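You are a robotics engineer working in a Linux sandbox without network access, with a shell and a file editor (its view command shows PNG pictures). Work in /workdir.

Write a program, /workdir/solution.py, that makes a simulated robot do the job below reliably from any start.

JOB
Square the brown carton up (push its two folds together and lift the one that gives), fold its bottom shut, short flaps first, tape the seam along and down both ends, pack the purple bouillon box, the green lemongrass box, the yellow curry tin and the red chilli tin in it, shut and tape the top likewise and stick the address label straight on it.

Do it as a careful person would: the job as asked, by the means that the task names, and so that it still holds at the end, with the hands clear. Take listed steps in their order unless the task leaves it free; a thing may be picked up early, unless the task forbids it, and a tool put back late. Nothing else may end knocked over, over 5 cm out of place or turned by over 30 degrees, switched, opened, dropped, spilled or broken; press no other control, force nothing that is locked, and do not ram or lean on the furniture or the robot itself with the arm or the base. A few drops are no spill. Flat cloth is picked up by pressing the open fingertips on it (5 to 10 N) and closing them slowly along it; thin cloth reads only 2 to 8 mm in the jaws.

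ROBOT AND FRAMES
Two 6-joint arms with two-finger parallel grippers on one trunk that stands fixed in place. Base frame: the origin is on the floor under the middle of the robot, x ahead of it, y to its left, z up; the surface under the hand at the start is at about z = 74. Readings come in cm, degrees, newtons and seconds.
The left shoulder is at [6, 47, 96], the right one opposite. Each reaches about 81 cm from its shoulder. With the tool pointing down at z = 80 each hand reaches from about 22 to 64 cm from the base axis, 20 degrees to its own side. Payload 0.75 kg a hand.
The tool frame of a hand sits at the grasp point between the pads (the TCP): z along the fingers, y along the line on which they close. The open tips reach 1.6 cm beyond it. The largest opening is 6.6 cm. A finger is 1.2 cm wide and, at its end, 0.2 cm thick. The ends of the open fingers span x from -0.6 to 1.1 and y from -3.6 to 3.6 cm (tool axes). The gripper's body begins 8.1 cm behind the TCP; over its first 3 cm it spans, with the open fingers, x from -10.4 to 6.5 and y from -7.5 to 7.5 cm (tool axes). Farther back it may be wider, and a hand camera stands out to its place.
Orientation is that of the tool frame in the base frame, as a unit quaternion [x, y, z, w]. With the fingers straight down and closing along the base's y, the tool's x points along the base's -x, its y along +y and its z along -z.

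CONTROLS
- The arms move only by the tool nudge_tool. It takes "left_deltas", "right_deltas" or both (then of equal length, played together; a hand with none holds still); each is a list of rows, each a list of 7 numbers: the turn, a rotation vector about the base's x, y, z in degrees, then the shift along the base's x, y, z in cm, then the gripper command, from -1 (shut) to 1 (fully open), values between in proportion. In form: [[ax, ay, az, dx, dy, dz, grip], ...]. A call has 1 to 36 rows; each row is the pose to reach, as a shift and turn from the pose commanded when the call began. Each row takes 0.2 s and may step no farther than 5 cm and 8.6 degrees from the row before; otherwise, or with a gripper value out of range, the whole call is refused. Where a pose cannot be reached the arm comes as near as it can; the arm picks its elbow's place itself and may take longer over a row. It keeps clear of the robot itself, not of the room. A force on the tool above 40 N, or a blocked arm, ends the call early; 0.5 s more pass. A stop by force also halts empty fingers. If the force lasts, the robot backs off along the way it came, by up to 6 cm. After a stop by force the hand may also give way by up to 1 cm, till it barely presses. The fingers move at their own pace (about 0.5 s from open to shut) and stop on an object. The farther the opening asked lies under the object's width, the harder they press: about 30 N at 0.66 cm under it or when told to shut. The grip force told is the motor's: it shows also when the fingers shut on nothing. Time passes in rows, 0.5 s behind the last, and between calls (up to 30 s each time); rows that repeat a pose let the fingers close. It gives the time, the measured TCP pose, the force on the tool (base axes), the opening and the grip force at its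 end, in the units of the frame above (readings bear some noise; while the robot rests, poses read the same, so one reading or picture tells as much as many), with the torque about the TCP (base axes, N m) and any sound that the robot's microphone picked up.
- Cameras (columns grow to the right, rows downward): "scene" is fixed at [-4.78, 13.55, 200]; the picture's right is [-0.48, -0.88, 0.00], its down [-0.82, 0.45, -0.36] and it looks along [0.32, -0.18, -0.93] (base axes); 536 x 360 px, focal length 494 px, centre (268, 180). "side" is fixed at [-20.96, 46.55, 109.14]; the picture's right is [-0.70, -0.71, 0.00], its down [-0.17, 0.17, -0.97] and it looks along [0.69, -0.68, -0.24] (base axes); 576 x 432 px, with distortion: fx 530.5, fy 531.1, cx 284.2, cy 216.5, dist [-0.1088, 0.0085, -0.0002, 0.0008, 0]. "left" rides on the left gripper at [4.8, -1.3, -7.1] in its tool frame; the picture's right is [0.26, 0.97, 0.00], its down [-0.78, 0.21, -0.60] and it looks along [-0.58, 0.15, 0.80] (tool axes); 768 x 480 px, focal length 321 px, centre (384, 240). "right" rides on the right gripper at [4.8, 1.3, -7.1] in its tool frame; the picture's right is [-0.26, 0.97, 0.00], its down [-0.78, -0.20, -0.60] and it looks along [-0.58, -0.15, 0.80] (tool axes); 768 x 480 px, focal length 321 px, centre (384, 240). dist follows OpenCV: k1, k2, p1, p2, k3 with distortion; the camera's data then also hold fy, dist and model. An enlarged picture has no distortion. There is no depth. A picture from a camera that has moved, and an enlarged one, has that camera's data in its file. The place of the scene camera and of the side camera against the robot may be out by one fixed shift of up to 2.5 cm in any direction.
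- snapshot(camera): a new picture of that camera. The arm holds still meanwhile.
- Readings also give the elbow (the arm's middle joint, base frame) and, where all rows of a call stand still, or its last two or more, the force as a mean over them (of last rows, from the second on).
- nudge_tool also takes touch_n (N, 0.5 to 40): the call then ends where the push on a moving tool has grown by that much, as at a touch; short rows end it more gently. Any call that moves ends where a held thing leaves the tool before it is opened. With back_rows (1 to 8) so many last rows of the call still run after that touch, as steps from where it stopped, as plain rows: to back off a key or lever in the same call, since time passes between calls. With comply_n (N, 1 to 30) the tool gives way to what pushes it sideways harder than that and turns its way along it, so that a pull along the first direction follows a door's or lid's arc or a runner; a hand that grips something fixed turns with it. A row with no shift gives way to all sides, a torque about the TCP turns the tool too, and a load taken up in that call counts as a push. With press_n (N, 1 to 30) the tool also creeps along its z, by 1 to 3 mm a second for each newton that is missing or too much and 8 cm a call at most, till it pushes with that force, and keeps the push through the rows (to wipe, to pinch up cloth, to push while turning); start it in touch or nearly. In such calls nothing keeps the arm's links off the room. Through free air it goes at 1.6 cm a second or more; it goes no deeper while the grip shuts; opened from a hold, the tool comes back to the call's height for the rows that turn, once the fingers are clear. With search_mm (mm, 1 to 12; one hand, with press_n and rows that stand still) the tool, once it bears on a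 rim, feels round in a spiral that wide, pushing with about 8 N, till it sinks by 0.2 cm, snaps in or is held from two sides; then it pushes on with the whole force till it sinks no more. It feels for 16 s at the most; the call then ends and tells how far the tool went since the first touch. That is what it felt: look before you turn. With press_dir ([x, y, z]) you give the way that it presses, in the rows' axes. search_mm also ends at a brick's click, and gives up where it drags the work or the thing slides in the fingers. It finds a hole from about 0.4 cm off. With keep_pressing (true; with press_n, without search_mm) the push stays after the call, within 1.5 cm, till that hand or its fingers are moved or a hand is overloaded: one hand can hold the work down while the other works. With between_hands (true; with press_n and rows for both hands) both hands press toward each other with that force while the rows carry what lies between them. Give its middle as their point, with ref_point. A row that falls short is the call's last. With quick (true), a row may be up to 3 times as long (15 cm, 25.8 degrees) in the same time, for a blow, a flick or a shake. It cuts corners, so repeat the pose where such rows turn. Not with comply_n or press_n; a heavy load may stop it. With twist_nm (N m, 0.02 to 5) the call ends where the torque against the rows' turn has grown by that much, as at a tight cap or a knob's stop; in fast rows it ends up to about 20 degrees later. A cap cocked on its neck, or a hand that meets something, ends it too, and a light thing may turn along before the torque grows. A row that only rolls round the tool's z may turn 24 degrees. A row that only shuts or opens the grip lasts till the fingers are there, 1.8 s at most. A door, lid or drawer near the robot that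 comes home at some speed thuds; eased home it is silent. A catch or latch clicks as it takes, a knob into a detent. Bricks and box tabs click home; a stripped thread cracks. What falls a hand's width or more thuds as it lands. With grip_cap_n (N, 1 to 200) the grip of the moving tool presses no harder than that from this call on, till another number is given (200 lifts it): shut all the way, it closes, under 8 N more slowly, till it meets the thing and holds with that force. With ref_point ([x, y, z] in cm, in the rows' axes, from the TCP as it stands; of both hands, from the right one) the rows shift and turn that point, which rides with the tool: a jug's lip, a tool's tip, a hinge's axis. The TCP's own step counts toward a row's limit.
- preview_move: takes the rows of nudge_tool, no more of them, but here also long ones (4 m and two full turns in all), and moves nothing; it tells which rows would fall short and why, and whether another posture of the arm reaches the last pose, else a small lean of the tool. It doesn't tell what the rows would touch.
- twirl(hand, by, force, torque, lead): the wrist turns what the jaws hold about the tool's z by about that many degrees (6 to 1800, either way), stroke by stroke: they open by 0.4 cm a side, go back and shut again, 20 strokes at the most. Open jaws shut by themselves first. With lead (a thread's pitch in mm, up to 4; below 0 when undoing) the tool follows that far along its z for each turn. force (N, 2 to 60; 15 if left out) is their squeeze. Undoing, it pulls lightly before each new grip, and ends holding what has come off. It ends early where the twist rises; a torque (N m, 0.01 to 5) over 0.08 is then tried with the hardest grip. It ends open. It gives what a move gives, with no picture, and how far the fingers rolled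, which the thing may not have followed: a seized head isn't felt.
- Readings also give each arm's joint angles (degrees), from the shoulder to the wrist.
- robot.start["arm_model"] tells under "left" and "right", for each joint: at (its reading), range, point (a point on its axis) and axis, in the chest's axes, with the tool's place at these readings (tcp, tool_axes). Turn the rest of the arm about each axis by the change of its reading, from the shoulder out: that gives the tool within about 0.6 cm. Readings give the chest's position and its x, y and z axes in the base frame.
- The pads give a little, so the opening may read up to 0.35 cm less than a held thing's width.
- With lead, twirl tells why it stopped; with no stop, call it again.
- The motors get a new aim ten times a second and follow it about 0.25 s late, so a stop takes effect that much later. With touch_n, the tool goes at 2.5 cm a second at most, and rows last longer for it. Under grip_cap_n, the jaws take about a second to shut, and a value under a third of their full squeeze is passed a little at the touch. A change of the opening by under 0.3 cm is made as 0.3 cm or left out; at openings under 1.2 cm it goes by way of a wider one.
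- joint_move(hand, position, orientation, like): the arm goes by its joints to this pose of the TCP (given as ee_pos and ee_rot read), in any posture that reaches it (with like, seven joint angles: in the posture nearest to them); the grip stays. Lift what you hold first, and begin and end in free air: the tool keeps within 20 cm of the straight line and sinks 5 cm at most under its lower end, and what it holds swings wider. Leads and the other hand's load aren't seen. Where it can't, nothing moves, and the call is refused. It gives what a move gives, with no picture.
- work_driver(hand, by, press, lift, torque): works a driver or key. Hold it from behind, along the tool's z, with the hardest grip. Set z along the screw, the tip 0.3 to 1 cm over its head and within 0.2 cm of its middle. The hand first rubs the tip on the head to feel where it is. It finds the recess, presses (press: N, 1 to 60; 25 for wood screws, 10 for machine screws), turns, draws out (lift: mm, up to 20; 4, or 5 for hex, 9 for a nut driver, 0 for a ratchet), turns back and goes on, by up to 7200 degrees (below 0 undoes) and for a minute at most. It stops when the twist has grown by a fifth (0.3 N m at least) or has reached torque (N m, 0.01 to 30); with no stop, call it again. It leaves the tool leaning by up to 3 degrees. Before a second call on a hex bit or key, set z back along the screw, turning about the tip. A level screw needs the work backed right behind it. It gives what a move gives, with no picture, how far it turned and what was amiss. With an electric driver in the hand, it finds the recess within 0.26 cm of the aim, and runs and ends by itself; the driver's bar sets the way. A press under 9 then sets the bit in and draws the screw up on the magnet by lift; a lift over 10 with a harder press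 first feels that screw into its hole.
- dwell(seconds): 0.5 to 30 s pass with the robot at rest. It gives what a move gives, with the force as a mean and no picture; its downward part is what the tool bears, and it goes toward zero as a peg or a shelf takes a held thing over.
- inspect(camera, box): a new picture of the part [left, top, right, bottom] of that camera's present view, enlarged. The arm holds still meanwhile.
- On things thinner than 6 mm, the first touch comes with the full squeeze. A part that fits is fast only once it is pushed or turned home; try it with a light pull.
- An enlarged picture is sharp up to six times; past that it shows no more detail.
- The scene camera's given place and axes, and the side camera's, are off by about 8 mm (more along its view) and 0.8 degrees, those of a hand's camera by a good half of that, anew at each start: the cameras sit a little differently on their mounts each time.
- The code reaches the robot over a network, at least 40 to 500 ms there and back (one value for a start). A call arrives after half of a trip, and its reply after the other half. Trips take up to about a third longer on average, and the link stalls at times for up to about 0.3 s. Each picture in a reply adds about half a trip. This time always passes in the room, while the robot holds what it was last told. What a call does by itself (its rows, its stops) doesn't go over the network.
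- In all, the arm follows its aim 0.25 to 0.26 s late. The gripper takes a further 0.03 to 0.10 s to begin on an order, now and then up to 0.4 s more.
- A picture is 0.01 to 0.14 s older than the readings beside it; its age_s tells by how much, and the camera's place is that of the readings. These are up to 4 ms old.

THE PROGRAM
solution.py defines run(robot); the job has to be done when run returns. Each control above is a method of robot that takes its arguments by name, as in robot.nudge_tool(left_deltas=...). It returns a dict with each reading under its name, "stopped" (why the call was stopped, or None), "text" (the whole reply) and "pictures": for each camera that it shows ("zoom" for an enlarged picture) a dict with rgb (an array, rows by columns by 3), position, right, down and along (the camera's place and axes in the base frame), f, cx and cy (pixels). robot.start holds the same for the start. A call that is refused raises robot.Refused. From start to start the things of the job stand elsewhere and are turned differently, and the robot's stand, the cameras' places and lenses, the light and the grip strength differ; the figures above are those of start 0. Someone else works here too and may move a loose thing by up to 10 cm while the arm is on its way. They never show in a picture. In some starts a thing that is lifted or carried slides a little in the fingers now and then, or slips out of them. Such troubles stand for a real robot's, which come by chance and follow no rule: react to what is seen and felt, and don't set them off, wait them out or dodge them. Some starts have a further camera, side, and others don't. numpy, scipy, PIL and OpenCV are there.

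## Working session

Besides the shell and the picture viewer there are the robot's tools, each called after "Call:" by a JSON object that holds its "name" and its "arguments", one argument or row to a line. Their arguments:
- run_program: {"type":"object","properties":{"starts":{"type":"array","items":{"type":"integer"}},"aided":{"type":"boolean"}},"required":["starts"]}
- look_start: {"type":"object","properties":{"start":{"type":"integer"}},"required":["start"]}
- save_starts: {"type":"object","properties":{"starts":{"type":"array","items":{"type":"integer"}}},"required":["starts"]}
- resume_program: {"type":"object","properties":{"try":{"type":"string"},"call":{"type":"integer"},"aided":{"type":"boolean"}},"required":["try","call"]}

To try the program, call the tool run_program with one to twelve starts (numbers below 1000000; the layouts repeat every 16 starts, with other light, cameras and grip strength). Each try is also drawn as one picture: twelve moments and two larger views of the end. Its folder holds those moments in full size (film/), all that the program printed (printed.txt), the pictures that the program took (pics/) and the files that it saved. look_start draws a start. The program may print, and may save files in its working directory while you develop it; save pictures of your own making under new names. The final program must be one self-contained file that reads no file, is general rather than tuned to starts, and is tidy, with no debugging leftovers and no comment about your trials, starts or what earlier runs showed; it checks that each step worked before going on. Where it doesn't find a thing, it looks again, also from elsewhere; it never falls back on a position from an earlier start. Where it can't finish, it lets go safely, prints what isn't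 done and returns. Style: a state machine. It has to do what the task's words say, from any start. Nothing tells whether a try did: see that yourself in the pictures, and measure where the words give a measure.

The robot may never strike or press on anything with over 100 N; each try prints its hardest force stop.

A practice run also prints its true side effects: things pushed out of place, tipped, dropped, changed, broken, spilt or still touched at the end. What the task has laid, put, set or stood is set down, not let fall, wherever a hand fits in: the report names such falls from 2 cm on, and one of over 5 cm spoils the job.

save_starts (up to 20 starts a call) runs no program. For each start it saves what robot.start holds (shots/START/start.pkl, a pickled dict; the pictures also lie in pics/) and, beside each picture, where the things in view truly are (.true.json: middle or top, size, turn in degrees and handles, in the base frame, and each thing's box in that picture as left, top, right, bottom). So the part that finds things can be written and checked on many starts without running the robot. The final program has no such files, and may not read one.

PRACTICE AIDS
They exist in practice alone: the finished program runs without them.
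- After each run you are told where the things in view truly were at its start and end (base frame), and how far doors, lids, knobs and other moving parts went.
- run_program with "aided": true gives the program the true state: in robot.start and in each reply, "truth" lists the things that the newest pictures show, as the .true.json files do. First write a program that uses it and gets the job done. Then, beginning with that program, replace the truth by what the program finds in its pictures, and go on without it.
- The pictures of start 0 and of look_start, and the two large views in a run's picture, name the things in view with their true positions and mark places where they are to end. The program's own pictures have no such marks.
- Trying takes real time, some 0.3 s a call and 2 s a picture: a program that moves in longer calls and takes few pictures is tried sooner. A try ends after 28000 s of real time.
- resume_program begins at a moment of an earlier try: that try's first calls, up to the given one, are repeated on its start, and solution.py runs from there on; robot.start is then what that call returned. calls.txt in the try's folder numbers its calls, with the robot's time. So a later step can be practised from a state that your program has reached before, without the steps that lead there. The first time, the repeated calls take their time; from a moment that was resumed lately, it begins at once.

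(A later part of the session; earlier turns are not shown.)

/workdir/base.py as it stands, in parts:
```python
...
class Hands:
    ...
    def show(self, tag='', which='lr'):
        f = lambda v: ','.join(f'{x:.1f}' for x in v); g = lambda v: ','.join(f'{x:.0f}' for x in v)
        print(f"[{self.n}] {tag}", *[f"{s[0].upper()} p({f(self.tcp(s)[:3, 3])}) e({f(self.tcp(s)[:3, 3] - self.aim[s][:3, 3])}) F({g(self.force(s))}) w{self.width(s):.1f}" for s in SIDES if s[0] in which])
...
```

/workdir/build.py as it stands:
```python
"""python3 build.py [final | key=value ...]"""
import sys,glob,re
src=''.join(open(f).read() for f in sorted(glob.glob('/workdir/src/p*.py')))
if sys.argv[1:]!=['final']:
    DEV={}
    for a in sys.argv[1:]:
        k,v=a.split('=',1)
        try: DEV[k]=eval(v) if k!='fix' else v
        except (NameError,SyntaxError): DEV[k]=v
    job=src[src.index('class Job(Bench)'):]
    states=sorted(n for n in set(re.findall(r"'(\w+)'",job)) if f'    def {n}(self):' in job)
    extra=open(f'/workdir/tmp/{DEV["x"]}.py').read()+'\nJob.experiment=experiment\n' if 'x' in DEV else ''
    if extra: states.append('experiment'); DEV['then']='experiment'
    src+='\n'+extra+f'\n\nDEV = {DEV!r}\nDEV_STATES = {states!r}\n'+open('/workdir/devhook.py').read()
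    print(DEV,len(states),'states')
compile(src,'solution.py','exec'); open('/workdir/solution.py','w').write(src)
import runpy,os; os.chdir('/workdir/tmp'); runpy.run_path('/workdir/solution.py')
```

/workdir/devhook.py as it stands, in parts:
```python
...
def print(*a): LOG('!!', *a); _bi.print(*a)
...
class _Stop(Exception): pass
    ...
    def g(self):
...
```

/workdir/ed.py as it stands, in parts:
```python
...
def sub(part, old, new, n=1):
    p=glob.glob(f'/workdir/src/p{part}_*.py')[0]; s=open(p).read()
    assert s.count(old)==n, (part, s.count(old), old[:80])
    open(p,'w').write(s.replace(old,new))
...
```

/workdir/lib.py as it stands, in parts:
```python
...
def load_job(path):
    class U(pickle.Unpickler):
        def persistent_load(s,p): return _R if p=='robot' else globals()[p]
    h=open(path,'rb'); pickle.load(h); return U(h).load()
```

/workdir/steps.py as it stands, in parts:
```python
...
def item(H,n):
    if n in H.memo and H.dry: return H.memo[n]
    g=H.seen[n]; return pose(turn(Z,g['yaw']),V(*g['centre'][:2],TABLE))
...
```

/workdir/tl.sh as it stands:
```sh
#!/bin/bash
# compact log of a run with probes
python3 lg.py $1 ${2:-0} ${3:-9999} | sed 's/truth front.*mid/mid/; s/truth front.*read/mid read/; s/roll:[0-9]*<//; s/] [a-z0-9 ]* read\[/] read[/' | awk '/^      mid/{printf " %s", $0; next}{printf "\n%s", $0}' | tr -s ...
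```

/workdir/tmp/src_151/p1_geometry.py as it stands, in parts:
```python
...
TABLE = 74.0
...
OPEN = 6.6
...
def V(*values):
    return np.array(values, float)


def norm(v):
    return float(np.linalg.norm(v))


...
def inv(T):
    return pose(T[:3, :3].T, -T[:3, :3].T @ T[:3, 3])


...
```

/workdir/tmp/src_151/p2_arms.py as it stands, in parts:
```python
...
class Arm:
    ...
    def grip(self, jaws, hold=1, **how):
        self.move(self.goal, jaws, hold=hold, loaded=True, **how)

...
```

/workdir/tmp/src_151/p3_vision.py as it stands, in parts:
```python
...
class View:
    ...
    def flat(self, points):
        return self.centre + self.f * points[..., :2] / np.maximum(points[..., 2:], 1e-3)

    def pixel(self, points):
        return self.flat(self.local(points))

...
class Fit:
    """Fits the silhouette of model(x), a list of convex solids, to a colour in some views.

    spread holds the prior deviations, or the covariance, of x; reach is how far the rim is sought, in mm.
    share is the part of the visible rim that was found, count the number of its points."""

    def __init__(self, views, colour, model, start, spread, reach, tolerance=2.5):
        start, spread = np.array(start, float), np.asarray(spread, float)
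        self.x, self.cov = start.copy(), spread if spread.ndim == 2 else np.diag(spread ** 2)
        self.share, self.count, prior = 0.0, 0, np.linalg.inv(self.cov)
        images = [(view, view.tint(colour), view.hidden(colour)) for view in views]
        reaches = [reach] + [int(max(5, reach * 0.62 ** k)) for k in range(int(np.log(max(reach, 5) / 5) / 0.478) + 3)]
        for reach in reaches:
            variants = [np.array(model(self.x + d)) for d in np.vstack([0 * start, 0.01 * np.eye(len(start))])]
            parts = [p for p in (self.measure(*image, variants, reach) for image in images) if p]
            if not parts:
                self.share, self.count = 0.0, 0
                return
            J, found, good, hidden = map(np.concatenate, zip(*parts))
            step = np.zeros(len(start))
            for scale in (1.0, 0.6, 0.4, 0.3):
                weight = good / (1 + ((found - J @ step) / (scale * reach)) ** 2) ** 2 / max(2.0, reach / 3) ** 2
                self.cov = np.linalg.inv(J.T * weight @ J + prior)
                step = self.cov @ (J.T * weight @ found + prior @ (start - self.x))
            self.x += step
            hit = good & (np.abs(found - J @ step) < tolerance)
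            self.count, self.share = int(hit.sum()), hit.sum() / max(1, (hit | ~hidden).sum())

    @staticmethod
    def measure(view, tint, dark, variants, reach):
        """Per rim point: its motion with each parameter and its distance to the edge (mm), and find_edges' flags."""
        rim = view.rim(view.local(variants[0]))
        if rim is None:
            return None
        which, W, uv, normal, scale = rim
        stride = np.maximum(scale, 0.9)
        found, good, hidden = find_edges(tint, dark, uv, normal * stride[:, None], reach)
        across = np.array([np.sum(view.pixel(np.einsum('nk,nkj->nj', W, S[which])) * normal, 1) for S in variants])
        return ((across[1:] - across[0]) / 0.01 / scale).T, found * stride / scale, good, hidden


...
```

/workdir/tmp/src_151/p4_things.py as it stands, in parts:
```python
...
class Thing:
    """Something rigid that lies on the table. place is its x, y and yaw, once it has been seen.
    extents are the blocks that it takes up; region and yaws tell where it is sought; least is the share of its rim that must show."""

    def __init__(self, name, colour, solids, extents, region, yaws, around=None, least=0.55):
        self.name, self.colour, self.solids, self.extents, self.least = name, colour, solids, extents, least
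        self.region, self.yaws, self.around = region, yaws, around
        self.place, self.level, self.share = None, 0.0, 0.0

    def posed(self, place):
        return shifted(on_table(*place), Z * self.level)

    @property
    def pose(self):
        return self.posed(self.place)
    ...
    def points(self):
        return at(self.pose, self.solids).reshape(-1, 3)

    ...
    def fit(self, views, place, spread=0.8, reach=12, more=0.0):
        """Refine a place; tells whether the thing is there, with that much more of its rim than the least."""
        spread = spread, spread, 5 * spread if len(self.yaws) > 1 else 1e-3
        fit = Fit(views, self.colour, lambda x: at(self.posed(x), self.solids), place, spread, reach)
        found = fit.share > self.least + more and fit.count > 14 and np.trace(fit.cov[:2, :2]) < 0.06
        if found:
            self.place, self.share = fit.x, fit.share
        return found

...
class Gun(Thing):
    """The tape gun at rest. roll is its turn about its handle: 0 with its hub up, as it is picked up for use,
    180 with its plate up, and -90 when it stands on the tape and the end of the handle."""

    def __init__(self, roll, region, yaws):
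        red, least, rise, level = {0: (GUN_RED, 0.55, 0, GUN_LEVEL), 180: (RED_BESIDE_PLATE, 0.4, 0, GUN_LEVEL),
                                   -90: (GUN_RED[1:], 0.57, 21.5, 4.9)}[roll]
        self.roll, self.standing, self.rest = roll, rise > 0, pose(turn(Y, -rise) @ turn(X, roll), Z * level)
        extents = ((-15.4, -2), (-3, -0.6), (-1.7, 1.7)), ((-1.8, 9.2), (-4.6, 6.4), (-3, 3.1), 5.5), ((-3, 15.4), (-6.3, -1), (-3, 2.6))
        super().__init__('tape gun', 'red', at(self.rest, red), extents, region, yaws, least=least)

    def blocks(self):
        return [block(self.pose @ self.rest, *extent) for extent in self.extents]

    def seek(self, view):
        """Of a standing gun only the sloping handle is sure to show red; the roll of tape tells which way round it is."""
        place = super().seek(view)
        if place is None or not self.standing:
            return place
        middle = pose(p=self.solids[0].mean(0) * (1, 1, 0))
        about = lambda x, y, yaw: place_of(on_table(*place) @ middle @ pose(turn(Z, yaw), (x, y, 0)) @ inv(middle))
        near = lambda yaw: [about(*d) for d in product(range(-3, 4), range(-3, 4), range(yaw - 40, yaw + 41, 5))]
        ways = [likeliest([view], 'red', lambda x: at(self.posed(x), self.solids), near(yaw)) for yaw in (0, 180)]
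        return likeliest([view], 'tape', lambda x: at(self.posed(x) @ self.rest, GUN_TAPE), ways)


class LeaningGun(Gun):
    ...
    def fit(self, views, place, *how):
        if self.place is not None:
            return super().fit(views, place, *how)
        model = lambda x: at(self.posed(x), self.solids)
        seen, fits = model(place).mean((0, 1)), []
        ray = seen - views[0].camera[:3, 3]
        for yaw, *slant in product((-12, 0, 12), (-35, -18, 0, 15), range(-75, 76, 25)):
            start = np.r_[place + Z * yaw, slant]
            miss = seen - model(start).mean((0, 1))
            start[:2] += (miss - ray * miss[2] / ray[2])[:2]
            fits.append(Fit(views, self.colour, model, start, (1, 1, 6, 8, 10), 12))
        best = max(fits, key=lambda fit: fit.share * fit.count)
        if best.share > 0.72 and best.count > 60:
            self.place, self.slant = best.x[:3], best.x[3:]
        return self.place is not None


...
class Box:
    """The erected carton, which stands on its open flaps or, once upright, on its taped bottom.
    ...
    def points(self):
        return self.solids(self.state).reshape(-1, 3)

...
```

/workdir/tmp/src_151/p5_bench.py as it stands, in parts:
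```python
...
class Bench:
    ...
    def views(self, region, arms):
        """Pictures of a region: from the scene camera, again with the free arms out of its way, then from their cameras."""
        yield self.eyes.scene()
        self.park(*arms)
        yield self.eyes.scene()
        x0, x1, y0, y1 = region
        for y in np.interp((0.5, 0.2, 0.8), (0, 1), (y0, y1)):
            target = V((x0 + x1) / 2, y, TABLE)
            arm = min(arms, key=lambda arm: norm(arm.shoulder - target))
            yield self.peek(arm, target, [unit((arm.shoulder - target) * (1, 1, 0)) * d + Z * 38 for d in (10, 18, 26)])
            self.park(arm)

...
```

```bash
cd /workdir && grep -l "peek:[0-9]*<\(take_stock\|fetch_gun\|make_room\)" runs/*/log.txt | tr '\n' ' '; python3 - <<'EOF'
from ed import *
sub(3,"count the number of its points.\"\"\"","count the number of its points, last of those on the last solid.\"\"\"")
sub(3,"        self.share, self.count, prior = 0.0, 0, np.linalg.inv(self.cov)\n","        prior = np.linalg.inv(self.cov)\n")
sub(3,"                self.share, self.count = 0.0, 0\n","                self.share, self.count, self.last = 0.0, 0, 0\n")
sub(3,"J, found, good, hidden = map","J, found, good, hidden, which = map")
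sub(3,"(hit | ~hidden).sum())\n","(hit | ~hidden).sum())\n            self.last = int(hit[which == len(variants[0]) - 1].sum())\n")
sub(3,"its motion with each parameter and its distance to the edge (mm), and find_edges' flags.","its motion with each parameter and its distance to the edge (mm), find_edges' flags, and its solid.")
sub(3,"found * stride / scale, good, hidden\n","found * stride / scale, good, hidden, which\n")
sub(4,'''least is the share of its rim that must show."""

''','''least is the share of its rim that must show."""

    POINTS_ON_LAST = 0

''')
sub(4,"fit.count > 14 and np.trace","fit.count > 14 and fit.last >= self.POINTS_ON_LAST and np.trace")
sub(4,'''and the end of the handle."""

''','''and the end of the handle."""

    # The round hub matches at any yaw, so much of the handle must be seen.
    POINTS_ON_LAST = 30

''')
sub(4,"if best.share > 0.72 and best.count > 60:","if best.share > 0.72 and min(best.last, best.count - best.last) >= self.POINTS_ON_LAST:")
sub(5,'''        for y in np.interp((0.5, 0.2, 0.8), (0, 1), (y0, y1)):
            target = V((x0 + x1) / 2, y, TABLE)
            arm = min(arms, key=lambda arm: norm(arm.shoulder - target))
''','''        for u, v in ((0.4, 0.35), (0.5, 0.55), (0.35, 0.8), (0.6, 0.2), (0.7, 0.8)):
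            target = V(x0 + u * (x1 - x0), y0 + v * (y1 - y0), TABLE)
            arm = min(arms, key=lambda arm: norm(arm.shoulder - target))
            arm.grip(OPEN, hold=0)
''')
EOF
grep -n "measure(\|Fit(" src/*.py | cut -c1-150; sed -n 65,100p src/p6_job.py; python3 build.py troubles=4
```

```text
runs/105_start61/log.txt runs/133_start80/log.txt runs/133_start89/log.txt runs/134_start64/log.txt runs/134_start70/log.txt runs/134_start80/log.txt runs/134_start89/log.txt runs/135_start89/log.txt runs/139_start109/log.txt runs/139_start119/log.txt runs/141_start121/log.txt runs/141_start125/log.txt runs/141_start126/log.txt runs/145_start125/log.txt runs/147_start156/log.txt src/p3_vision.py:139:            parts = [p for p in (self.measure(*image, variants, reach) for image in images) if p]
src/p3_vision.py:155:    def measure(view, tint, dark, variants, reach):
src/p3_vision.py:269:        fit = Fit([view], 'card', model, np.r_[self.errors, np.zeros(6)], doubt, 70 if unsure else 25)
src/p4_things.py:67:        fit = Fit(views, self.colour, lambda x: at(self.posed(x), self.solids), place, spread, reach)
src/p4_things.py:135:            fits.append(Fit(views, self.colour, model, start, (1, 1, 6, 8, 10), 12))
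src/p4_things.py:248:        fit = Fit(views, 'card', self.solids, state, np.where(free, spread, 0.01), 24, 4.0 if wide else 3.0)
src/p6_job.py:547:        fit = Fit(views, 'tape', model, start, (0.4, 0.3, 0.4, 1.5, 3, 1.5), 16)
    def survey(self):
        self.eyes.forget()
        self.hands.obstacles = {'unseen': [block(np.eye(4), (19, 85), (-100, 100), (0, 84))]}
        self.park(self.left, self.right)
        for view in self.views(self.flat.region, self.hands.arms):
            place = self.flat.seek(view)
            if place is not None:
                self.eyes.errors[30:] = place
                if self.eyes.calibrate(view if view.arm else self.eyes.scene(at(on_table(*place), FLAT_CARTON), 9), FLAT_CARTON):
                    return 'calibrate'
        raise Trouble('did not find the flat carton')

    def calibrate(self):
        """Picture the carton from widely different postures, which shows each joint's offset."""
        middle, rng = at(on_table(*self.eyes.errors[30:]), (7.5, 0, 0)), self.hands.rng
        for arm in self.hands.arms:
            postures = []
            while len(postures) < 40:
                eye = middle + rng.uniform((max(-24, 21 - middle[0]), -25, 22), (14, 25, 38)) + Y * 8 * arm.sign
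                T = arm.look_pose(eye, middle + rng.normal(0, (4, 4, 0)), heading(rng.uniform(0, 360)) + Z * rng.uniform(-0.3, 0.5))
                postures += [q for q in arm.postures(T) if arm.margin(q) > 8 and abs(q[3]) < 120 and self.hands.room(arm, q) > 5][:1]
            spread, chosen = np.array(postures) * (1, 1, 1, 0.6, 1, 0.3), [0]
            while len(chosen) < 9:
                chosen.append(int(np.linalg.norm(spread[:, None] - spread[chosen], axis=2).min(1).argmax()))
            fitted = 0
            while chosen:
                k = min(chosen, key=lambda k: np.abs(postures[k] - arm.q).sum())
                chosen.remove(k)
                arm.travel(postures[k])
                self.hands.call('dwell', seconds=0.5)
                fitted += self.eyes.calibrate(self.eyes.hand(arm, balance=True), FLAT_CARTON)
            self.park(arm)
            if fitted < 6:
                raise Trouble(f'the {arm.side} camera\'s pictures of the carton do not agree')
        return 'take_stock'

{'troubles': 4} 20 states
```

```bash
cd /workdir && cat > tmp/fov.py <<'EOF'
from lib import *
seen={}
for f in sorted(glob.glob('runs/1*_start*/job_*_make_room.pkl')):
    s=int(f.split('start')[1].split('/')[0])
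    if s in seen: continue
    try: job=load_job(f)
    except Exception as e: continue
    v=job.eyes.overview
    def m(P):
        uv=v.pixel(np.reshape(P,(-1,3))); return float(np.minimum(uv,v.size-uv).min()/ (v.f/130))
    try:
        B=Box(job.work,90,False)
        seen[s]=[m(job.gun.points),m(job.label.points),m(job.flat.points),m(B.points)]+[min(m(g.points) for g in job.goods)]
    except Exception as e: print(e)
A=np.array(list(seen.values())); S=np.array(list(seen)); print(len(A))
for k,n in enumerate('gun label flat box goods'.split()):
    o=np.argsort(A[:,k])[:10]; print(n,[(int(S[i]),round(A[i,k].item(),1)) for i in o])
EOF
PYTHONPATH=.:$PYTHONPATH python3 tmp/fov.py | tail -7
```

```text
103
gun [(162, -24.6), (71, -14.0), (125, -10.5), (109, -8.9), (168, -8.7), (65, -3.6), (127, -3.1), (74, -2.6), (129, -2.3), (159, -2.2)]
label [(159, -0.2), (63, 1.2), (53, 3.1), (42, 3.9), (79, 5.7), (145, 6.2), (129, 9.1), (157, 9.7), (127, 11.7), (81, 12.0)]
flat [(65, -6.3), (129, -3.2), (71, 3.7), (168, 6.2), (162, 7.1), (145, 10.1), (66, 10.1), (125, 11.8), (48, 11.9), (158, 13.4)]
box [(136, 3.2), (168, 12.2), (56, 12.8), (104, 13.0), (137, 16.6), (159, 16.7), (152, 17.4), (106, 20.5), (112, 20.6), (60, 21.0)]
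goods [(89, -0.3), (46, 2.2), (153, 3.3), (73, 3.7), (159, 7.4), (137, 8.3), (111, 8.5), (87, 8.9), (119, 9.2), (136, 10.1)]
```

Call:
{"name": "run_program", "arguments": {
  "starts": [162,160],
  "aided": true
}}

```text
start 162: the program ran to its end; ended at 1105 s after 784 calls; force stops 0; side effects: none; picture: runs/153_start162/film.png
truly, at the start (base frame, cm): brown carton middle [41.9, -12.8, 74.2], turned -96.0 degrees; purple bouillon box middle [27.1, 11.5, 75.6], turned -2.0 degrees; brown carton inside top [37.4, -12.4, 81.8], turned -96.0 degrees; green lemongrass box middle [29.8, 23.0, 75.7], turned 155.0 degrees; yellow curry tin middle [44.5, 10.6, 75.9], turned -79.0 degrees; red chilli tin middle [46.4, 19.6, 75.8], turned -160.0 degrees; address label middle [55.1, 8.5, 81.5], turned -84.0 degrees; brown carton left bottom flap middle [33.8, -8.4, 74.8], turned to 0.0 degrees (shut 90.0, open 0.0); blue toothpick holder middle [26.2, 33.5, 76.9], turned -90.0 degrees; brown carton front bottom flap middle [33.1, -11.9, 74.2], turned to 0.0 degrees (shut 90.0, open 0.0); label feeder middle [57.6, 8.7, 77.7], turned -84.0 degrees; black pepper shaker middle [33.4, 36.5, 76.8], turned -90.0 degrees; brown carton left wall middle [42.3, -9.4, 74.8], turned to 2.0 degrees (shut 90.0, open 0.0); brown carton back bottom flap middle [31.4, -26.8, 75.1], turned to 0.0 degrees (shut 90.0, open 0.0); brown carton left top flap middle [50.7, -10.3, 74.8], turned to 0.0 degrees (shut 90.0, open 0.0); small sherry glass middle [26.2, 40.5, 76.8], turned -90.0 degrees
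truly, at the end (base frame, cm): brown carton middle [47.0, -7.7, 79.2], turned -42.0 degrees; purple bouillon box middle [44.5, -10.3, 76.3], turned -35.0 degrees; brown carton inside top [41.9, -13.3, 74.8], turned -42.0 degrees; green lemongrass box middle [39.9, -16.1, 76.4], turned -41.0 degrees; yellow curry tin middle [45.3, -9.9, 79.8], turned -142.0 degrees; red chilli tin middle [39.6, -15.7, 79.9], turned -82.0 degrees; address label middle [44.8, -11.8, 84.6], turned -132.0 degrees; wooden leg middle [36.1, -68.8, 78.0], turned -90.0 degrees; wooden leg middle [36.1, -74.4, 78.0], turned -90.0 degrees; wooden leg middle [36.1, -63.2, 78.0], turned -90.0 degrees; wooden leg middle [36.1, -80.0, 78.0], turned -90.0 degrees; thumb nut middle [29.1, -66.9, 74.6], turned -90.0 degrees; thumb nut middle [29.1, -72.5, 74.6], turned -90.0 degrees; thumb nut middle [29.1, -61.3, 74.6], turned -90.0 degrees; green dip pot middle [26.2, 57.2, 75.8], turned -90.0 degrees; snuffer lid middle [27.1, -80.4, 75.1], turned -90.0 degrees
truly, parts that move: brown carton left bottom flap turns from 90 (shut) to 0 (open) degrees: 0 at the start, 0 to 152.5 on the way, 89.7 at the end; brown carton front bottom flap turns from 90 (shut) to 0 (open) degrees: 0 at the start, 0 to 90.4 on the way, 90 at the end; brown carton left wall turns from 90 (shut) to 0 (open) degrees: 2 at the start, 2 to 135 on the way, 87.5 at the end; brown carton back bottom flap turns from 90 (shut) to 0 (open) degrees: 0 at the start, -30.2 to 90.5 on the way, 90 at the end; brown carton left top flap turns from 90 (shut) to 0 (open) degrees: 0 at the start, 0 to 157.1 on the way, 95.2 at the end; brown carton back wall turns from 90 (shut) to 0 (open) degrees: 178 at the start, 45 to 178 on the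 way, 92.5 at the end; brown carton front top flap turns from 90 (shut) to 0 (open) degrees: 0 at the start, -52.8 to 90.5 on the way, 90.5 at the end; brown carton back top flap turns from 90 (shut) to 0 (open) degrees: 0 at the start, -53.2 to 90.5 on the way, 90.3 at the end
pack: stopped in row 4 (left hand): the held thing left the tool; the commanded pose is now the measured one
while letting go: lost the purple bouillon box
while letting go: lost the purple bouillon box
The carton is packed, taped and labelled.

start 160: the program ran to its end; ended at 1088 s after 770 calls; force stops 0; side effects: none; picture: runs/153_start160/film.png
truly, at the start (base frame, cm): brown carton middle [40.6, -16.9, 74.2], turned -94.0 degrees; purple bouillon box middle [26.2, 4.3, 75.6], turned 63.0 degrees; brown carton inside top [36.1, -16.6, 81.8], turned -94.0 degrees; green lemongrass box middle [30.8, 15.3, 75.7], turned -166.0 degrees; yellow curry tin middle [44.7, 1.9, 75.9], turned -104.0 degrees; red chilli tin middle [35.7, 1.9, 75.8], turned -130.0 degrees; address label middle [54.2, 8.5, 81.5], turned -88.0 degrees; brown carton back wall middle [39.4, -31.9, 75.1], turned to 178.0 degrees (shut 90.0, open 0.0); brown carton back bottom flap middle [30.5, -31.2, 75.1], turned to 0.0 degrees (shut 90.0, open 0.0); brown carton left wall middle [40.8, -13.4, 74.8], turned to 2.0 degrees (shut 90.0, open 0.0); brown carton front bottom flap middle [31.7, -16.2, 74.2], turned to 0.0 degrees (shut 90.0, open 0.0); brown carton left bottom flap middle [32.4, -12.8, 74.8], turned to 0.0 degrees (shut 90.0, open 0.0); brown carton right wall middle [39.1, -35.4, 74.4], turned to 2.0 degrees (shut 90.0, open 0.0); brown carton back top flap middle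 [48.2, -32.5, 75.1], turned to 0.0 degrees (shut 90.0, open 0.0); brown carton front top flap middle [49.4, -17.6, 74.2], turned to 0.0 degrees (shut 90.0, open 0.0); brown carton right bottom flap middle [30.7, -34.7, 74.4], turned to -0.0 degrees (shut 90.0, open 0.0)
truly, at the end (base frame, cm): brown carton middle [47.3, -8.2, 79.2], turned -46.0 degrees; purple bouillon box middle [44.6, -11.8, 76.3], turned 135.0 degrees; brown carton inside top [41.9, -13.6, 74.8], turned -46.0 degrees; green lemongrass box middle [38.6, -15.6, 76.4], turned -47.0 degrees; yellow curry tin middle [46.4, -11.4, 79.8], turned 149.0 degrees; red chilli tin middle [40.1, -16.2, 79.9], turned -177.0 degrees; address label middle [44.7, -11.8, 84.5], turned -136.0 degrees; wooden leg middle [36.1, -68.2, 78.0], turned -90.0 degrees; wooden leg middle [36.1, -73.8, 78.0], turned -90.0 degrees; wooden leg middle [36.1, -79.4, 78.0], turned -90.0 degrees; thumb nut middle [29.1, -66.3, 74.6], turned -90.0 degrees; thumb nut middle [29.1, -71.9, 74.6], turned -90.0 degrees; wooden leg middle [36.1, -85.0, 78.0], turned -90.0 degrees; thumb nut middle [29.1, -77.5, 74.6], turned -90.0 degrees; green dip pot middle [26.2, 52.2, 75.8], turned -90.0 degrees; steel drip dish middle [49.6, -68.5, 75.0], turned -90.0 degrees
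truly, parts that move: brown carton back wall turns from 90 (shut) to 0 (open) degrees: 178 at the start, 45 to 178 on the way, 92.5 at the end; brown carton back bottom flap turns from 90 (shut) to 0 (open) degrees: 0 at the start, -28.4 to 90.5 on the way, 90 at the end; brown carton left wall turns from 90 (shut) to 0 (open) degrees: 2 at the start, 2 to 135 on the way, 87.5 at the end; brown carton front bottom flap turns from 90 (shut) to 0 (open) degrees: 0 at the start, -1.5 to 90.4 on the way, 90 at the end; brown carton left bottom flap turns from 90 (shut) to 0 (open) degrees: 0 at the start, 0 to 155.4 on the way, 89.7 at the end; brown carton right wall turns from 90 (shut) to 0 (open) degrees: 2 at the start, 2 to 89.1 on the way, 87.5 at the end; brown carton back top flap turns from 90 (shut) to 0 (open) degrees: 0 at the start, -53.6 to 90.5 on the way, 90.4 at the end; brown carton front top flap turns from 90 (shut) to 0 (open) degrees: 0 at the start, -52.2 to 90.4 on the way, 90.4 at the end
The carton is packed, taped and labelled.
```

```bash
cd /workdir; ./tl.sh 153_start162 0 999 190 | grep "fit.*red\|== \(take\|fetch\|find\|hang\|check_t\)" | grep -v " -\?0\. \]" | sed 's/| tin[^|]*//' | cut -c1-110| tail -50; sed -n '/^class Eyes/,$p' src/p3_vision.py
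```

```text
== take_stock at call 63 t 87 cpu 4
 fit 073_026 red share 1.00 n 58 x[48.2 -51.9 52.3] sd 0.22 
 fit 075_027 red share 1.00 n 58 x[48.2 -51.9 52.3] sd 0.22 
 fit 078_028 red share 0.92 n 122 x[46. -49.1 -6.6] sd 0.06 | gun [46.2, -48.7, 76.9] -6.0 t0
== fetch_gun at call 225 t 320 cpu 11
 fit 229_055 red share 1.00 n 58 x[48.2 -51.9 52.1] sd 0.22 
 fit 231_056 red share 1.00 n 58 x[48.2 -51.9 52.1] sd 0.22 
 fit 234_057 red share 0.92 n 123 x[46. -49. -6.5] sd 0.06 
 fit 237_058 red share 0.94 n 101 x[46. -49. -6.5] sd 0.07 | gun [46.2, -48.7, 76.9] -6.0 t0
== hang_gun at call 241 t 342 cpu 13
== find_gun at call 296 t 433 cpu 14
 fit 299_066 red share 0.42 n 58 x[47.1 -47.6 -43.5] sd 0.22 
 fit 300_067 red share 0.24 n 12 x[41.9 -56.6 -145.3] sd 0.39 
 fit 303_152 red share 0.42 n 58 x[47.1 -47.6 -43.8] sd 0.22 
 fit 304_153 red share 0.20 n 10 x[41.9 -56.6 -145.4] sd 0.42 
 fit 308_238 red share 0.87 n 118 x[46.5 -49.7 -12.1] sd 0.06 | gun [46.7, -49.5, 76.9] -12.0 t0
 fit 308_239 red share 0.40 n 33 x[46.1 -50.9 -11.1] sd 0.17 | gun [46.7, -49.5, 76.9] -12.0 t0
== check_tape at call 307 t 446 cpu 21
== fetch_gun at call 663 t 916 cpu 43
 fit 667_308 red share 0.42 n 58 x[47.1 -47.6 -43.6] sd 0.22 
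 fit 669_309 red share 0.42 n 58 x[47.1 -47.6 -43.8] sd 0.22 
 fit 672_310 red share 0.90 n 121 x[46.6 -49.8 -12.2] sd 0.06 
 fit 675_311 red share 0.95 n 98 x[46.6 -49.8 -12. ] sd 0.07 | gun [46.7, -49.5, 76.9] -12.0 t0
== hang_gun at call 679 t 938 cpu 45
== find_gun at call 729 t 1026 cpu 46
 fit 732_318 red share 0.42 n 58 x[47.4 -48.1 -43.7] sd 0.22 
 fit 733_319 red share 0.27 n 13 x[41.4 -55.7 -154.2] sd 0.35 
 fit 736_404 red share 0.42 n 58 x[47.4 -48.1 -44.2] sd 0.22 
 fit 737_405 red share 0.24 n 12 x[41.4 -55.8 -153.5] sd 0.34 
 fit 741_490 red share 0.88 n 116 x[46.8 -50.2 -13.9] sd 0.06 | gun [47.0, -49.8, 76.9] -13.0 t0
 fit 741_491 red share 0.46 n 38 x[46.1 -52.1 -13. ] sd 0.16 | gun [47.0, -49.8, 76.9] -13.0 t0
== check_tape at call 740 t 1038 cpu 53
class Eyes:
    """The cameras. errors holds what calibration finds: the scene camera's shift and turn, then for each arm
    its joint offsets and its camera's shift and turn on the mount, then the flat carton's x, y and yaw."""

    def __init__(self, hands):
        self.hands, pictures = hands, hands.robot.start['pictures']
        self.white = {name: table_white(pictures[name]['rgb']) for name in ('scene', 'left', 'right')}
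        self.tones = {'left': [], 'right': []}
        self.forget()
        self.overview = self.view(pictures['scene'])

    def forget(self):
        self.errors = np.zeros(33)
        self.doubt = np.diag(np.r_[[1.8] * 3, [0.6] * 3, ([2.0] * 6 + [0.3, 0.3, 0.5] + [0.4] * 3) * 2, 5, 5, 5] ** 2)

    def true_camera(self, view, errors):
        if view.arm is None:
            return nudged(errors, view.given[:3, 3]) @ view.given
        own = errors[6:18] if view.arm.side == 'left' else errors[18:30]
        return view.arm.correction(view.reading, own[:6]) @ view.given @ nudged(own[6:], np.zeros(3))

    def view(self, picture, arm=None):
        view = View(picture, self.white[arm.side if arm else 'scene'])
        view.given, view.arm, view.reading = view.camera, arm, arm and arm.reading
        view.camera = self.true_camera(view, self.errors)
        return view

    def hand(self, arm, balance=False):
        """A hand camera's picture. balance: it shows much of the table, and serves to learn the table's colour."""
        picture = self.hands.call('snapshot', camera=arm.side)['pictures'][arm.side]
        if balance:
            self.tones[arm.side].append(table_white(picture['rgb']))
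            self.white[arm.side] = np.median(self.tones[arm.side], 0)
        return self.view(picture, arm)

    def scene(self, points=None, border=5.0):
        """The scene camera's picture, enlarged on the points if there are any."""
        if points is None:
            return self.view(self.hands.call('snapshot', camera='scene')['pictures']['scene'])
        whole, points = self.overview, np.reshape(points, (-1, 3))
        uv, pad = whole.pixel(points), border * whole.f / whole.local(points)[:, 2].min()
        half = whole.size * np.clip(((np.ptp(uv, axis=0) / 2 + pad) / whole.size).max(), 1 / 12, 0.5)
        middle = np.clip((uv.min(0) + uv.max(0)) / 2, half, whole.size - half)
        box = [int(round(c)) for c in np.r_[middle - half, middle + half]]
        return self.view(self.hands.call('inspect', camera='scene', box=box)['pictures']['zoom'])

    def calibrate(self, view, solids):
        """Refine the errors from one more picture of the flat carton; tells whether it fitted."""
        def model(x):
            camera = nudged(x[33:], view.camera[:3, 3]) @ self.true_camera(view, x)
            return at(view.camera @ inv(camera) @ on_table(*x[30:33]), solids)
        view.camera = self.true_camera(view, self.errors)
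        doubt = np.diag(np.r_[np.zeros(33), [0.08] * 3, [0.15] * 3] ** 2)
        doubt[:33, :33] = self.doubt
        unsure = view.arm is None or np.trace(self.doubt[6:12, 6:12] if view.arm.side == 'left' else self.doubt[18:24, 18:24]) > 12
        fit = Fit([view], 'card', model, np.r_[self.errors, np.zeros(6)], doubt, 70 if unsure else 25)
        if fit.share < 0.7 or fit.count < 60:
            return False
        self.errors, self.doubt = fit.x[:33], fit.cov[:33, :33]
        self.overview.camera = self.true_camera(self.overview, self.errors)
        for arm, offset in zip(self.hands.arms, (self.errors[6:12], self.errors[18:24])):
            arm.offset = offset
            arm.goal = arm.pose
        return True
```

Call:
{"name": "save_starts", "arguments": {
  "starts": [1000,1001,1002,1003,1004,1005,1006,1007,1008,1009,1010,1011,1012,1013,1014,1015,1016,1017,1018,1019]
}}

```text
shots/1000: start.pkl, pics/000_scene.true.json, pics/000_right.true.json, pics/000_left.true.json, pics/000_side.true.json
shots/1001: start.pkl, pics/000_scene.true.json, pics/000_right.true.json, pics/000_left.true.json, pics/000_side.true.json
shots/1002: start.pkl, pics/000_scene.true.json, pics/000_right.true.json, pics/000_left.true.json, pics/000_side.true.json
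shots/1003: start.pkl, pics/000_scene.true.json, pics/000_right.true.json, pics/000_left.true.json, pics/000_side.true.json
shots/1004: start.pkl, pics/000_scene.true.json, pics/000_right.true.json, pics/000_left.true.json, pics/000_side.true.json
shots/1005: start.pkl, pics/000_scene.true.json, pics/000_right.true.json, pics/000_left.true.json, pics/000_side.true.json
shots/1006: start.pkl, pics/000_scene.true.json, pics/000_right.true.json, pics/000_left.true.json, pics/000_side.true.json
shots/1007: start.pkl, pics/000_scene.true.json, pics/000_right.true.json, pics/000_left.true.json, pics/000_side.true.json
shots/1008: start.pkl, pics/000_scene.true.json, pics/000_right.true.json, pics/000_left.true.json, pics/000_side.true.json
shots/1009: start.pkl, pics/000_scene.true.json, pics/000_right.true.json, pics/000_left.true.json, pics/000_side.true.json
shots/1010: start.pkl, pics/000_scene.true.json, pics/000_right.true.json, pics/000_left.true.json, pics/000_side.true.json
shots/1011: start.pkl, pics/000_scene.true.json, pics/000_right.true.json, pics/000_left.true.json, pics/000_side.true.json
shots/1012: start.pkl, pics/000_scene.true.json, pics/000_right.true.json, pics/000_left.true.json, pics/000_side.true.json
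shots/1013: start.pkl, pics/000_scene.true.json, pics/000_right.true.json, pics/000_left.true.json, pics/000_side.true.json
shots/1014: start.pkl, pics/000_scene.true.json, pics/000_right.true.json, pics/000_left.true.json, pics/000_side.true.json
shots/1015: start.pkl, pics/000_scene.true.json, pics/000_right.true.json, pics/000_left.true.json, pics/000_side.true.json
shots/1016: start.pkl, pics/000_scene.true.json, pics/000_right.true.json, pics/000_left.true.json, pics/000_side.true.json
shots/1017: start.pkl, pics/000_scene.true.json, pics/000_right.true.json, pics/000_left.true.json, pics/000_side.true.json
shots/1018: start.pkl, pics/000_scene.true.json, pics/000_right.true.json, pics/000_left.true.json, pics/000_side.true.json
shots/1019: start.pkl, pics/000_scene.true.json, pics/000_right.true.json, pics/000_left.true.json, pics/000_side.true.json
```

```bash
cd /workdir; ls shots | tr '\n' ' '; ls shots/1000 shots/1000/pics; sed -n 1,75p src/p3_vision.py
```

```text
0 1 10 1000 1001 1002 1003 1004 1005 1006 1007 1008 1009 1010 1011 1012 1013 1014 1015 1016 1017 1018 1019 11 12 13 14 15 2 3 4 5 6 7 8 9 shots/1000:
pics
start.pkl

shots/1000/pics:
000_left.json
000_left.png
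000_left.true.json
000_right.json
000_right.png
000_right.true.json
000_scene.json
000_scene.png
000_scene.true.json
000_side.json
000_side.png
000_side.true.json


# -------------------------------------------------------------------- vision

# Colours in the plane of log(R/G) and log(G/B): direction, spread and full strength.
HUES = dict(card=(58, 20, 0.38), tape=(62, 12, 0.8), yellow=(80, 11, 0.9), green=(125, 25, 0.45),
            red=(8, 20, 0.8), purple=(-64, 28, 0.35))


def table_white(rgb):
    """The colour of the grey table top: the commonest bright tone that is nearly neutral."""
    p = cv2.blur(rgb, (3, 3))[::3, ::3].reshape(-1, 3) + 1.0
    p = p[p.mean(1) >= np.median(p.mean(1))]
    chroma, middle, white = np.log(p[:, :2] / p[:, 1:]), np.zeros(2), np.median(p, 0)
    for radius in (0.35, 0.2, 0.1, 0.06):
        near = np.linalg.norm(chroma - middle, axis=1) < radius
        if near.sum() > 20:
            middle, white = np.median(chroma[near], 0), np.median(p[near], 0)
    return white


def sample(image, uv):
    flat = uv.astype(np.float32).reshape(len(uv), -1, 2)
    return cv2.remap(image, flat[..., 0], flat[..., 1], cv2.INTER_LINEAR).reshape(uv.shape[:-1])


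class View:
    """A picture and its camera; colours are taken relative to the table."""

    def __init__(self, picture, white):
        self.rgb, self.f, self.centre = picture['rgb'], picture['f'], V(picture['cx'], picture['cy']) - 0.5
        self.camera = pose(np.column_stack([picture[k] for k in ('right', 'down', 'along')]), picture['position'])
        self.size = V(*self.rgb.shape[1::-1])
        p = (cv2.GaussianBlur(self.rgb.astype(np.float32), (0, 0), 0.7) / white + 0.03).astype(np.float32)
        a, b = np.log(p[..., 0] / p[..., 1]), np.log(p[..., 1] / p[..., 2])
        self.light, self.hue, self.chroma = p.mean(2), np.degrees(np.arctan2(b, a)), np.hypot(a, b)
        self.dark = self.shade(0.45)

    def shade(self, level):
        return ((self.light < level) & (self.chroma < 0.15) | (self.light < 0.09)).astype(np.float32)

    def hidden(self, colour):
        """Where the dark robot may hide a colour; small things have deep shadows that must not count."""
        return self.dark * 0 if colour == 'paper' else self.dark if colour == 'card' else self.shade(0.22)

    def tint(self, colour):
        """How strongly each pixel shows a colour, from 0 to 1."""
        if colour == 'paper':
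            return np.clip((self.light - 0.45) / 0.7, 0, 1) * (self.chroma < 0.2)
        hue, spread, full = HUES[colour]
        strength = np.clip(self.chroma / full * 2 - 1.2, 0, 0.8) / 0.8 if colour == 'tape' else np.clip(self.chroma / full, 0, 1)
        tint = strength * np.clip(2 - np.abs(wrap(self.hue - hue)) / spread, 0, 1)
        return cv2.morphologyEx(tint, cv2.MORPH_CLOSE, np.ones((5, 5), np.uint8)) if colour in ('purple', 'green') else tint

    def local(self, points):
        return at(inv(self.camera), points)

    def flat(self, points):
        return self.centre + self.f * points[..., :2] / np.maximum(points[..., 2:], 1e-3)

    def pixel(self, points):
        return self.flat(self.local(points))

    def shows(self, points):
        """Which points lie in the picture with no dark part of the robot on them."""
        uv = self.pixel(points)
        return ((uv > 2) & (uv < self.size - 3)).all(-1) & (sample(self.dark, uv) < 0.3)

    def outlines(self, solids):
        """Per convex solid (camera frame): its outline's pixels, and its corners as blends of the solid's."""
        out = {}
        for k, P in enumerate(solids):
            front, eye = P[:, 2] > 0.5, np.eye(len(P))
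            W = [eye[i] for i in np.flatnonzero(front)]
            W += [eye[i] + (eye[j] - eye[i]) * (P[i, 2] - 0.5) / (P[i, 2] - P[j, 2])
```

Call:
{"name": "save_starts", "arguments": {
  "starts": [1020,1021,1022,1023,1024,1025,1026,1027,1028,1029,1030,1031,1032,1033,1034,1035,1036,1037,1038,1039]
}}

```text
shots/1020: start.pkl, pics/000_scene.true.json, pics/000_right.true.json, pics/000_left.true.json, pics/000_side.true.json
shots/1021: start.pkl, pics/000_scene.true.json, pics/000_right.true.json, pics/000_left.true.json, pics/000_side.true.json
shots/1022: start.pkl, pics/000_scene.true.json, pics/000_right.true.json, pics/000_left.true.json, pics/000_side.true.json
shots/1023: start.pkl, pics/000_scene.true.json, pics/000_right.true.json, pics/000_left.true.json, pics/000_side.true.json
shots/1024: start.pkl, pics/000_scene.true.json, pics/000_right.true.json, pics/000_left.true.json, pics/000_side.true.json
shots/1025: start.pkl, pics/000_scene.true.json, pics/000_right.true.json, pics/000_left.true.json, pics/000_side.true.json
shots/1026: start.pkl, pics/000_scene.true.json, pics/000_right.true.json, pics/000_left.true.json, pics/000_side.true.json
shots/1027: start.pkl, pics/000_scene.true.json, pics/000_right.true.json, pics/000_left.true.json, pics/000_side.true.json
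shots/1028: start.pkl, pics/000_scene.true.json, pics/000_right.true.json, pics/000_left.true.json, pics/000_side.true.json
shots/1029: start.pkl, pics/000_scene.true.json, pics/000_right.true.json, pics/000_left.true.json, pics/000_side.true.json
shots/1030: start.pkl, pics/000_scene.true.json, pics/000_right.true.json, pics/000_left.true.json, pics/000_side.true.json
shots/1031: start.pkl, pics/000_scene.true.json, pics/000_right.true.json, pics/000_left.true.json, pics/000_side.true.json
shots/1032: start.pkl, pics/000_scene.true.json, pics/000_right.true.json, pics/000_left.true.json, pics/000_side.true.json
shots/1033: start.pkl, pics/000_scene.true.json, pics/000_right.true.json, pics/000_left.true.json, pics/000_side.true.json
shots/1034: start.pkl, pics/000_scene.true.json, pics/000_right.true.json, pics/000_left.true.json, pics/000_side.true.json
shots/1035: start.pkl, pics/000_scene.true.json, pics/000_right.true.json, pics/000_left.true.json, pics/000_side.true.json
shots/1036: start.pkl, pics/000_scene.true.json, pics/000_right.true.json, pics/000_left.true.json, pics/000_side.true.json
shots/1037: start.pkl, pics/000_scene.true.json, pics/000_right.true.json, pics/000_left.true.json, pics/000_side.true.json
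shots/1038: start.pkl, pics/000_scene.true.json, pics/000_right.true.json, pics/000_left.true.json, pics/000_side.true.json
shots/1039: start.pkl, pics/000_scene.true.json, pics/000_right.true.json, pics/000_left.true.json, pics/000_side.true.json
```

Call:
{"name": "save_starts", "arguments": {
  "starts": [1040,1041,1042,1043,1044,1045,1046,1047,1048,1049,1050,1051,1052,1053,1054,1055,1056,1057,1058,1059]
}}

```text
shots/1040: start.pkl, pics/000_scene.true.json, pics/000_right.true.json, pics/000_left.true.json, pics/000_side.true.json
shots/1041: start.pkl, pics/000_scene.true.json, pics/000_right.true.json, pics/000_left.true.json, pics/000_side.true.json
shots/1042: start.pkl, pics/000_scene.true.json, pics/000_right.true.json, pics/000_left.true.json, pics/000_side.true.json
shots/1043: start.pkl, pics/000_scene.true.json, pics/000_right.true.json, pics/000_left.true.json, pics/000_side.true.json
shots/1044: start.pkl, pics/000_scene.true.json, pics/000_right.true.json, pics/000_left.true.json, pics/000_side.true.json
shots/1045: start.pkl, pics/000_scene.true.json, pics/000_right.true.json, pics/000_left.true.json, pics/000_side.true.json
shots/1046: start.pkl, pics/000_scene.true.json, pics/000_right.true.json, pics/000_left.true.json, pics/000_side.true.json
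shots/1047: start.pkl, pics/000_scene.true.json, pics/000_right.true.json, pics/000_left.true.json, pics/000_side.true.json
shots/1048: start.pkl, pics/000_scene.true.json, pics/000_right.true.json, pics/000_left.true.json, pics/000_side.true.json
shots/1049: start.pkl, pics/000_scene.true.json, pics/000_right.true.json, pics/000_left.true.json, pics/000_side.true.json
shots/1050: start.pkl, pics/000_scene.true.json, pics/000_right.true.json, pics/000_left.true.json, pics/000_side.true.json
shots/1051: start.pkl, pics/000_scene.true.json, pics/000_right.true.json, pics/000_left.true.json, pics/000_side.true.json
shots/1052: start.pkl, pics/000_scene.true.json, pics/000_right.true.json, pics/000_left.true.json, pics/000_side.true.json
shots/1053: start.pkl, pics/000_scene.true.json, pics/000_right.true.json, pics/000_left.true.json, pics/000_side.true.json
shots/1054: start.pkl, pics/000_scene.true.json, pics/000_right.true.json, pics/000_left.true.json, pics/000_side.true.json
shots/1055: start.pkl, pics/000_scene.true.json, pics/000_right.true.json, pics/000_left.true.json, pics/000_side.true.json
shots/1056: start.pkl, pics/000_scene.true.json, pics/000_right.true.json, pics/000_left.true.json, pics/000_side.true.json
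shots/1057: start.pkl, pics/000_scene.true.json, pics/000_right.true.json, pics/000_left.true.json, pics/000_side.true.json
shots/1058: start.pkl, pics/000_scene.true.json, pics/000_right.true.json, pics/000_left.true.json, pics/000_side.true.json
shots/1059: start.pkl, pics/000_scene.true.json, pics/000_right.true.json, pics/000_left.true.json, pics/000_side.true.json
```

Call:
{"name": "save_starts", "arguments": {
  "starts": [1060,1061,1062,1063,1064,1065,1066,1067,1068,1069,1070,1071,1072,1073,1074,1075,1076,1077,1078,1079]
}}

```text
shots/1060: start.pkl, pics/000_scene.true.json, pics/000_right.true.json, pics/000_left.true.json, pics/000_side.true.json
shots/1061: start.pkl, pics/000_scene.true.json, pics/000_right.true.json, pics/000_left.true.json, pics/000_side.true.json
shots/1062: start.pkl, pics/000_scene.true.json, pics/000_right.true.json, pics/000_left.true.json, pics/000_side.true.json
shots/1063: start.pkl, pics/000_scene.true.json, pics/000_right.true.json, pics/000_left.true.json, pics/000_side.true.json
shots/1064: start.pkl, pics/000_scene.true.json, pics/000_right.true.json, pics/000_left.true.json, pics/000_side.true.json
shots/1065: start.pkl, pics/000_scene.true.json, pics/000_right.true.json, pics/000_left.true.json, pics/000_side.true.json
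shots/1066: start.pkl, pics/000_scene.true.json, pics/000_right.true.json, pics/000_left.true.json, pics/000_side.true.json
shots/1067: start.pkl, pics/000_scene.true.json, pics/000_right.true.json, pics/000_left.true.json, pics/000_side.true.json
shots/1068: start.pkl, pics/000_scene.true.json, pics/000_right.true.json, pics/000_left.true.json, pics/000_side.true.json
shots/1069: start.pkl, pics/000_scene.true.json, pics/000_right.true.json, pics/000_left.true.json, pics/000_side.true.json
shots/1070: start.pkl, pics/000_scene.true.json, pics/000_right.true.json, pics/000_left.true.json, pics/000_side.true.json
shots/1071: start.pkl, pics/000_scene.true.json, pics/000_right.true.json, pics/000_left.true.json, pics/000_side.true.json
shots/1072: start.pkl, pics/000_scene.true.json, pics/000_right.true.json, pics/000_left.true.json, pics/000_side.true.json
shots/1073: start.pkl, pics/000_scene.true.json, pics/000_right.true.json, pics/000_left.true.json, pics/000_side.true.json
shots/1074: start.pkl, pics/000_scene.true.json, pics/000_right.true.json, pics/000_left.true.json, pics/000_side.true.json
shots/1075: start.pkl, pics/000_scene.true.json, pics/000_right.true.json, pics/000_left.true.json, pics/000_side.true.json
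shots/1076: start.pkl, pics/000_scene.true.json, pics/000_right.true.json, pics/000_left.true.json, pics/000_side.true.json
shots/1077: start.pkl, pics/000_scene.true.json, pics/000_right.true.json, pics/000_left.true.json, pics/000_side.true.json
shots/1078: start.pkl, pics/000_scene.true.json, pics/000_right.true.json, pics/000_left.true.json, pics/000_side.true.json
shots/1079: start.pkl, pics/000_scene.true.json, pics/000_right.true.json, pics/000_left.true.json, pics/000_side.true.json
```

Call:
{"name": "save_starts", "arguments": {
  "starts": [1080,1081,1082,1083,1084,1085,1086,1087,1088,1089,1090,1091,1092,1093,1094,1095,1096,1097,1098,1099]
}}

```text
shots/1080: start.pkl, pics/000_scene.true.json, pics/000_right.true.json, pics/000_left.true.json, pics/000_side.true.json
shots/1081: start.pkl, pics/000_scene.true.json, pics/000_right.true.json, pics/000_left.true.json, pics/000_side.true.json
shots/1082: start.pkl, pics/000_scene.true.json, pics/000_right.true.json, pics/000_left.true.json, pics/000_side.true.json
shots/1083: start.pkl, pics/000_scene.true.json, pics/000_right.true.json, pics/000_left.true.json, pics/000_side.true.json
shots/1084: start.pkl, pics/000_scene.true.json, pics/000_right.true.json, pics/000_left.true.json, pics/000_side.true.json
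shots/1085: start.pkl, pics/000_scene.true.json, pics/000_right.true.json, pics/000_left.true.json, pics/000_side.true.json
shots/1086: start.pkl, pics/000_scene.true.json, pics/000_right.true.json, pics/000_left.true.json, pics/000_side.true.json
shots/1087: start.pkl, pics/000_scene.true.json, pics/000_right.true.json, pics/000_left.true.json, pics/000_side.true.json
shots/1088: start.pkl, pics/000_scene.true.json, pics/000_right.true.json, pics/000_left.true.json, pics/000_side.true.json
shots/1089: start.pkl, pics/000_scene.true.json, pics/000_right.true.json, pics/000_left.true.json, pics/000_side.true.json
shots/1090: start.pkl, pics/000_scene.true.json, pics/000_right.true.json, pics/000_left.true.json, pics/000_side.true.json
shots/1091: start.pkl, pics/000_scene.true.json, pics/000_right.true.json, pics/000_left.true.json, pics/000_side.true.json
shots/1092: start.pkl, pics/000_scene.true.json, pics/000_right.true.json, pics/000_left.true.json, pics/000_side.true.json
shots/1093: start.pkl, pics/000_scene.true.json, pics/000_right.true.json, pics/000_left.true.json, pics/000_side.true.json
shots/1094: start.pkl, pics/000_scene.true.json, pics/000_right.true.json, pics/000_left.true.json, pics/000_side.true.json
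shots/1095: start.pkl, pics/000_scene.true.json, pics/000_right.true.json, pics/000_left.true.json, pics/000_side.true.json
shots/1096: start.pkl, pics/000_scene.true.json, pics/000_right.true.json, pics/000_left.true.json, pics/000_side.true.json
shots/1097: start.pkl, pics/000_scene.true.json, pics/000_right.true.json, pics/000_left.true.json, pics/000_side.true.json
shots/1098: start.pkl, pics/000_scene.true.json, pics/000_right.true.json, pics/000_left.true.json, pics/000_side.true.json
shots/1099: start.pkl, pics/000_scene.true.json, pics/000_right.true.json, pics/000_left.true.json, pics/000_side.true.json
```

Call:
{"name": "save_starts", "arguments": {
  "starts": [1100,1101,1102,1103,1104,1105,1106,1107,1108,1109,1110,1111,1112,1113,1114,1115,1116,1117,1118,1119]
}}

```text
shots/1100: start.pkl, pics/000_scene.true.json, pics/000_right.true.json, pics/000_left.true.json, pics/000_side.true.json
shots/1101: start.pkl, pics/000_scene.true.json, pics/000_right.true.json, pics/000_left.true.json, pics/000_side.true.json
shots/1102: start.pkl, pics/000_scene.true.json, pics/000_right.true.json, pics/000_left.true.json, pics/000_side.true.json
shots/1103: start.pkl, pics/000_scene.true.json, pics/000_right.true.json, pics/000_left.true.json, pics/000_side.true.json
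shots/1104: start.pkl, pics/000_scene.true.json, pics/000_right.true.json, pics/000_left.true.json, pics/000_side.true.json
shots/1105: start.pkl, pics/000_scene.true.json, pics/000_right.true.json, pics/000_left.true.json, pics/000_side.true.json
shots/1106: start.pkl, pics/000_scene.true.json, pics/000_right.true.json, pics/000_left.true.json, pics/000_side.true.json
shots/1107: start.pkl, pics/000_scene.true.json, pics/000_right.true.json, pics/000_left.true.json, pics/000_side.true.json
shots/1108: start.pkl, pics/000_scene.true.json, pics/000_right.true.json, pics/000_left.true.json, pics/000_side.true.json
shots/1109: start.pkl, pics/000_scene.true.json, pics/000_right.true.json, pics/000_left.true.json, pics/000_side.true.json
shots/1110: start.pkl, pics/000_scene.true.json, pics/000_right.true.json, pics/000_left.true.json, pics/000_side.true.json
shots/1111: start.pkl, pics/000_scene.true.json, pics/000_right.true.json, pics/000_left.true.json, pics/000_side.true.json
shots/1112: start.pkl, pics/000_scene.true.json, pics/000_right.true.json, pics/000_left.true.json, pics/000_side.true.json
shots/1113: start.pkl, pics/000_scene.true.json, pics/000_right.true.json, pics/000_left.true.json, pics/000_side.true.json
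shots/1114: start.pkl, pics/000_scene.true.json, pics/000_right.true.json, pics/000_left.true.json, pics/000_side.true.json
shots/1115: start.pkl, pics/000_scene.true.json, pics/000_right.true.json, pics/000_left.true.json, pics/000_side.true.json
shots/1116: start.pkl, pics/000_scene.true.json, pics/000_right.true.json, pics/000_left.true.json, pics/000_side.true.json
shots/1117: start.pkl, pics/000_scene.true.json, pics/000_right.true.json, pics/000_left.true.json, pics/000_side.true.json
shots/1118: start.pkl, pics/000_scene.true.json, pics/000_right.true.json, pics/000_left.true.json, pics/000_side.true.json
shots/1119: start.pkl, pics/000_scene.true.json, pics/000_right.true.json, pics/000_left.true.json, pics/000_side.true.json
```

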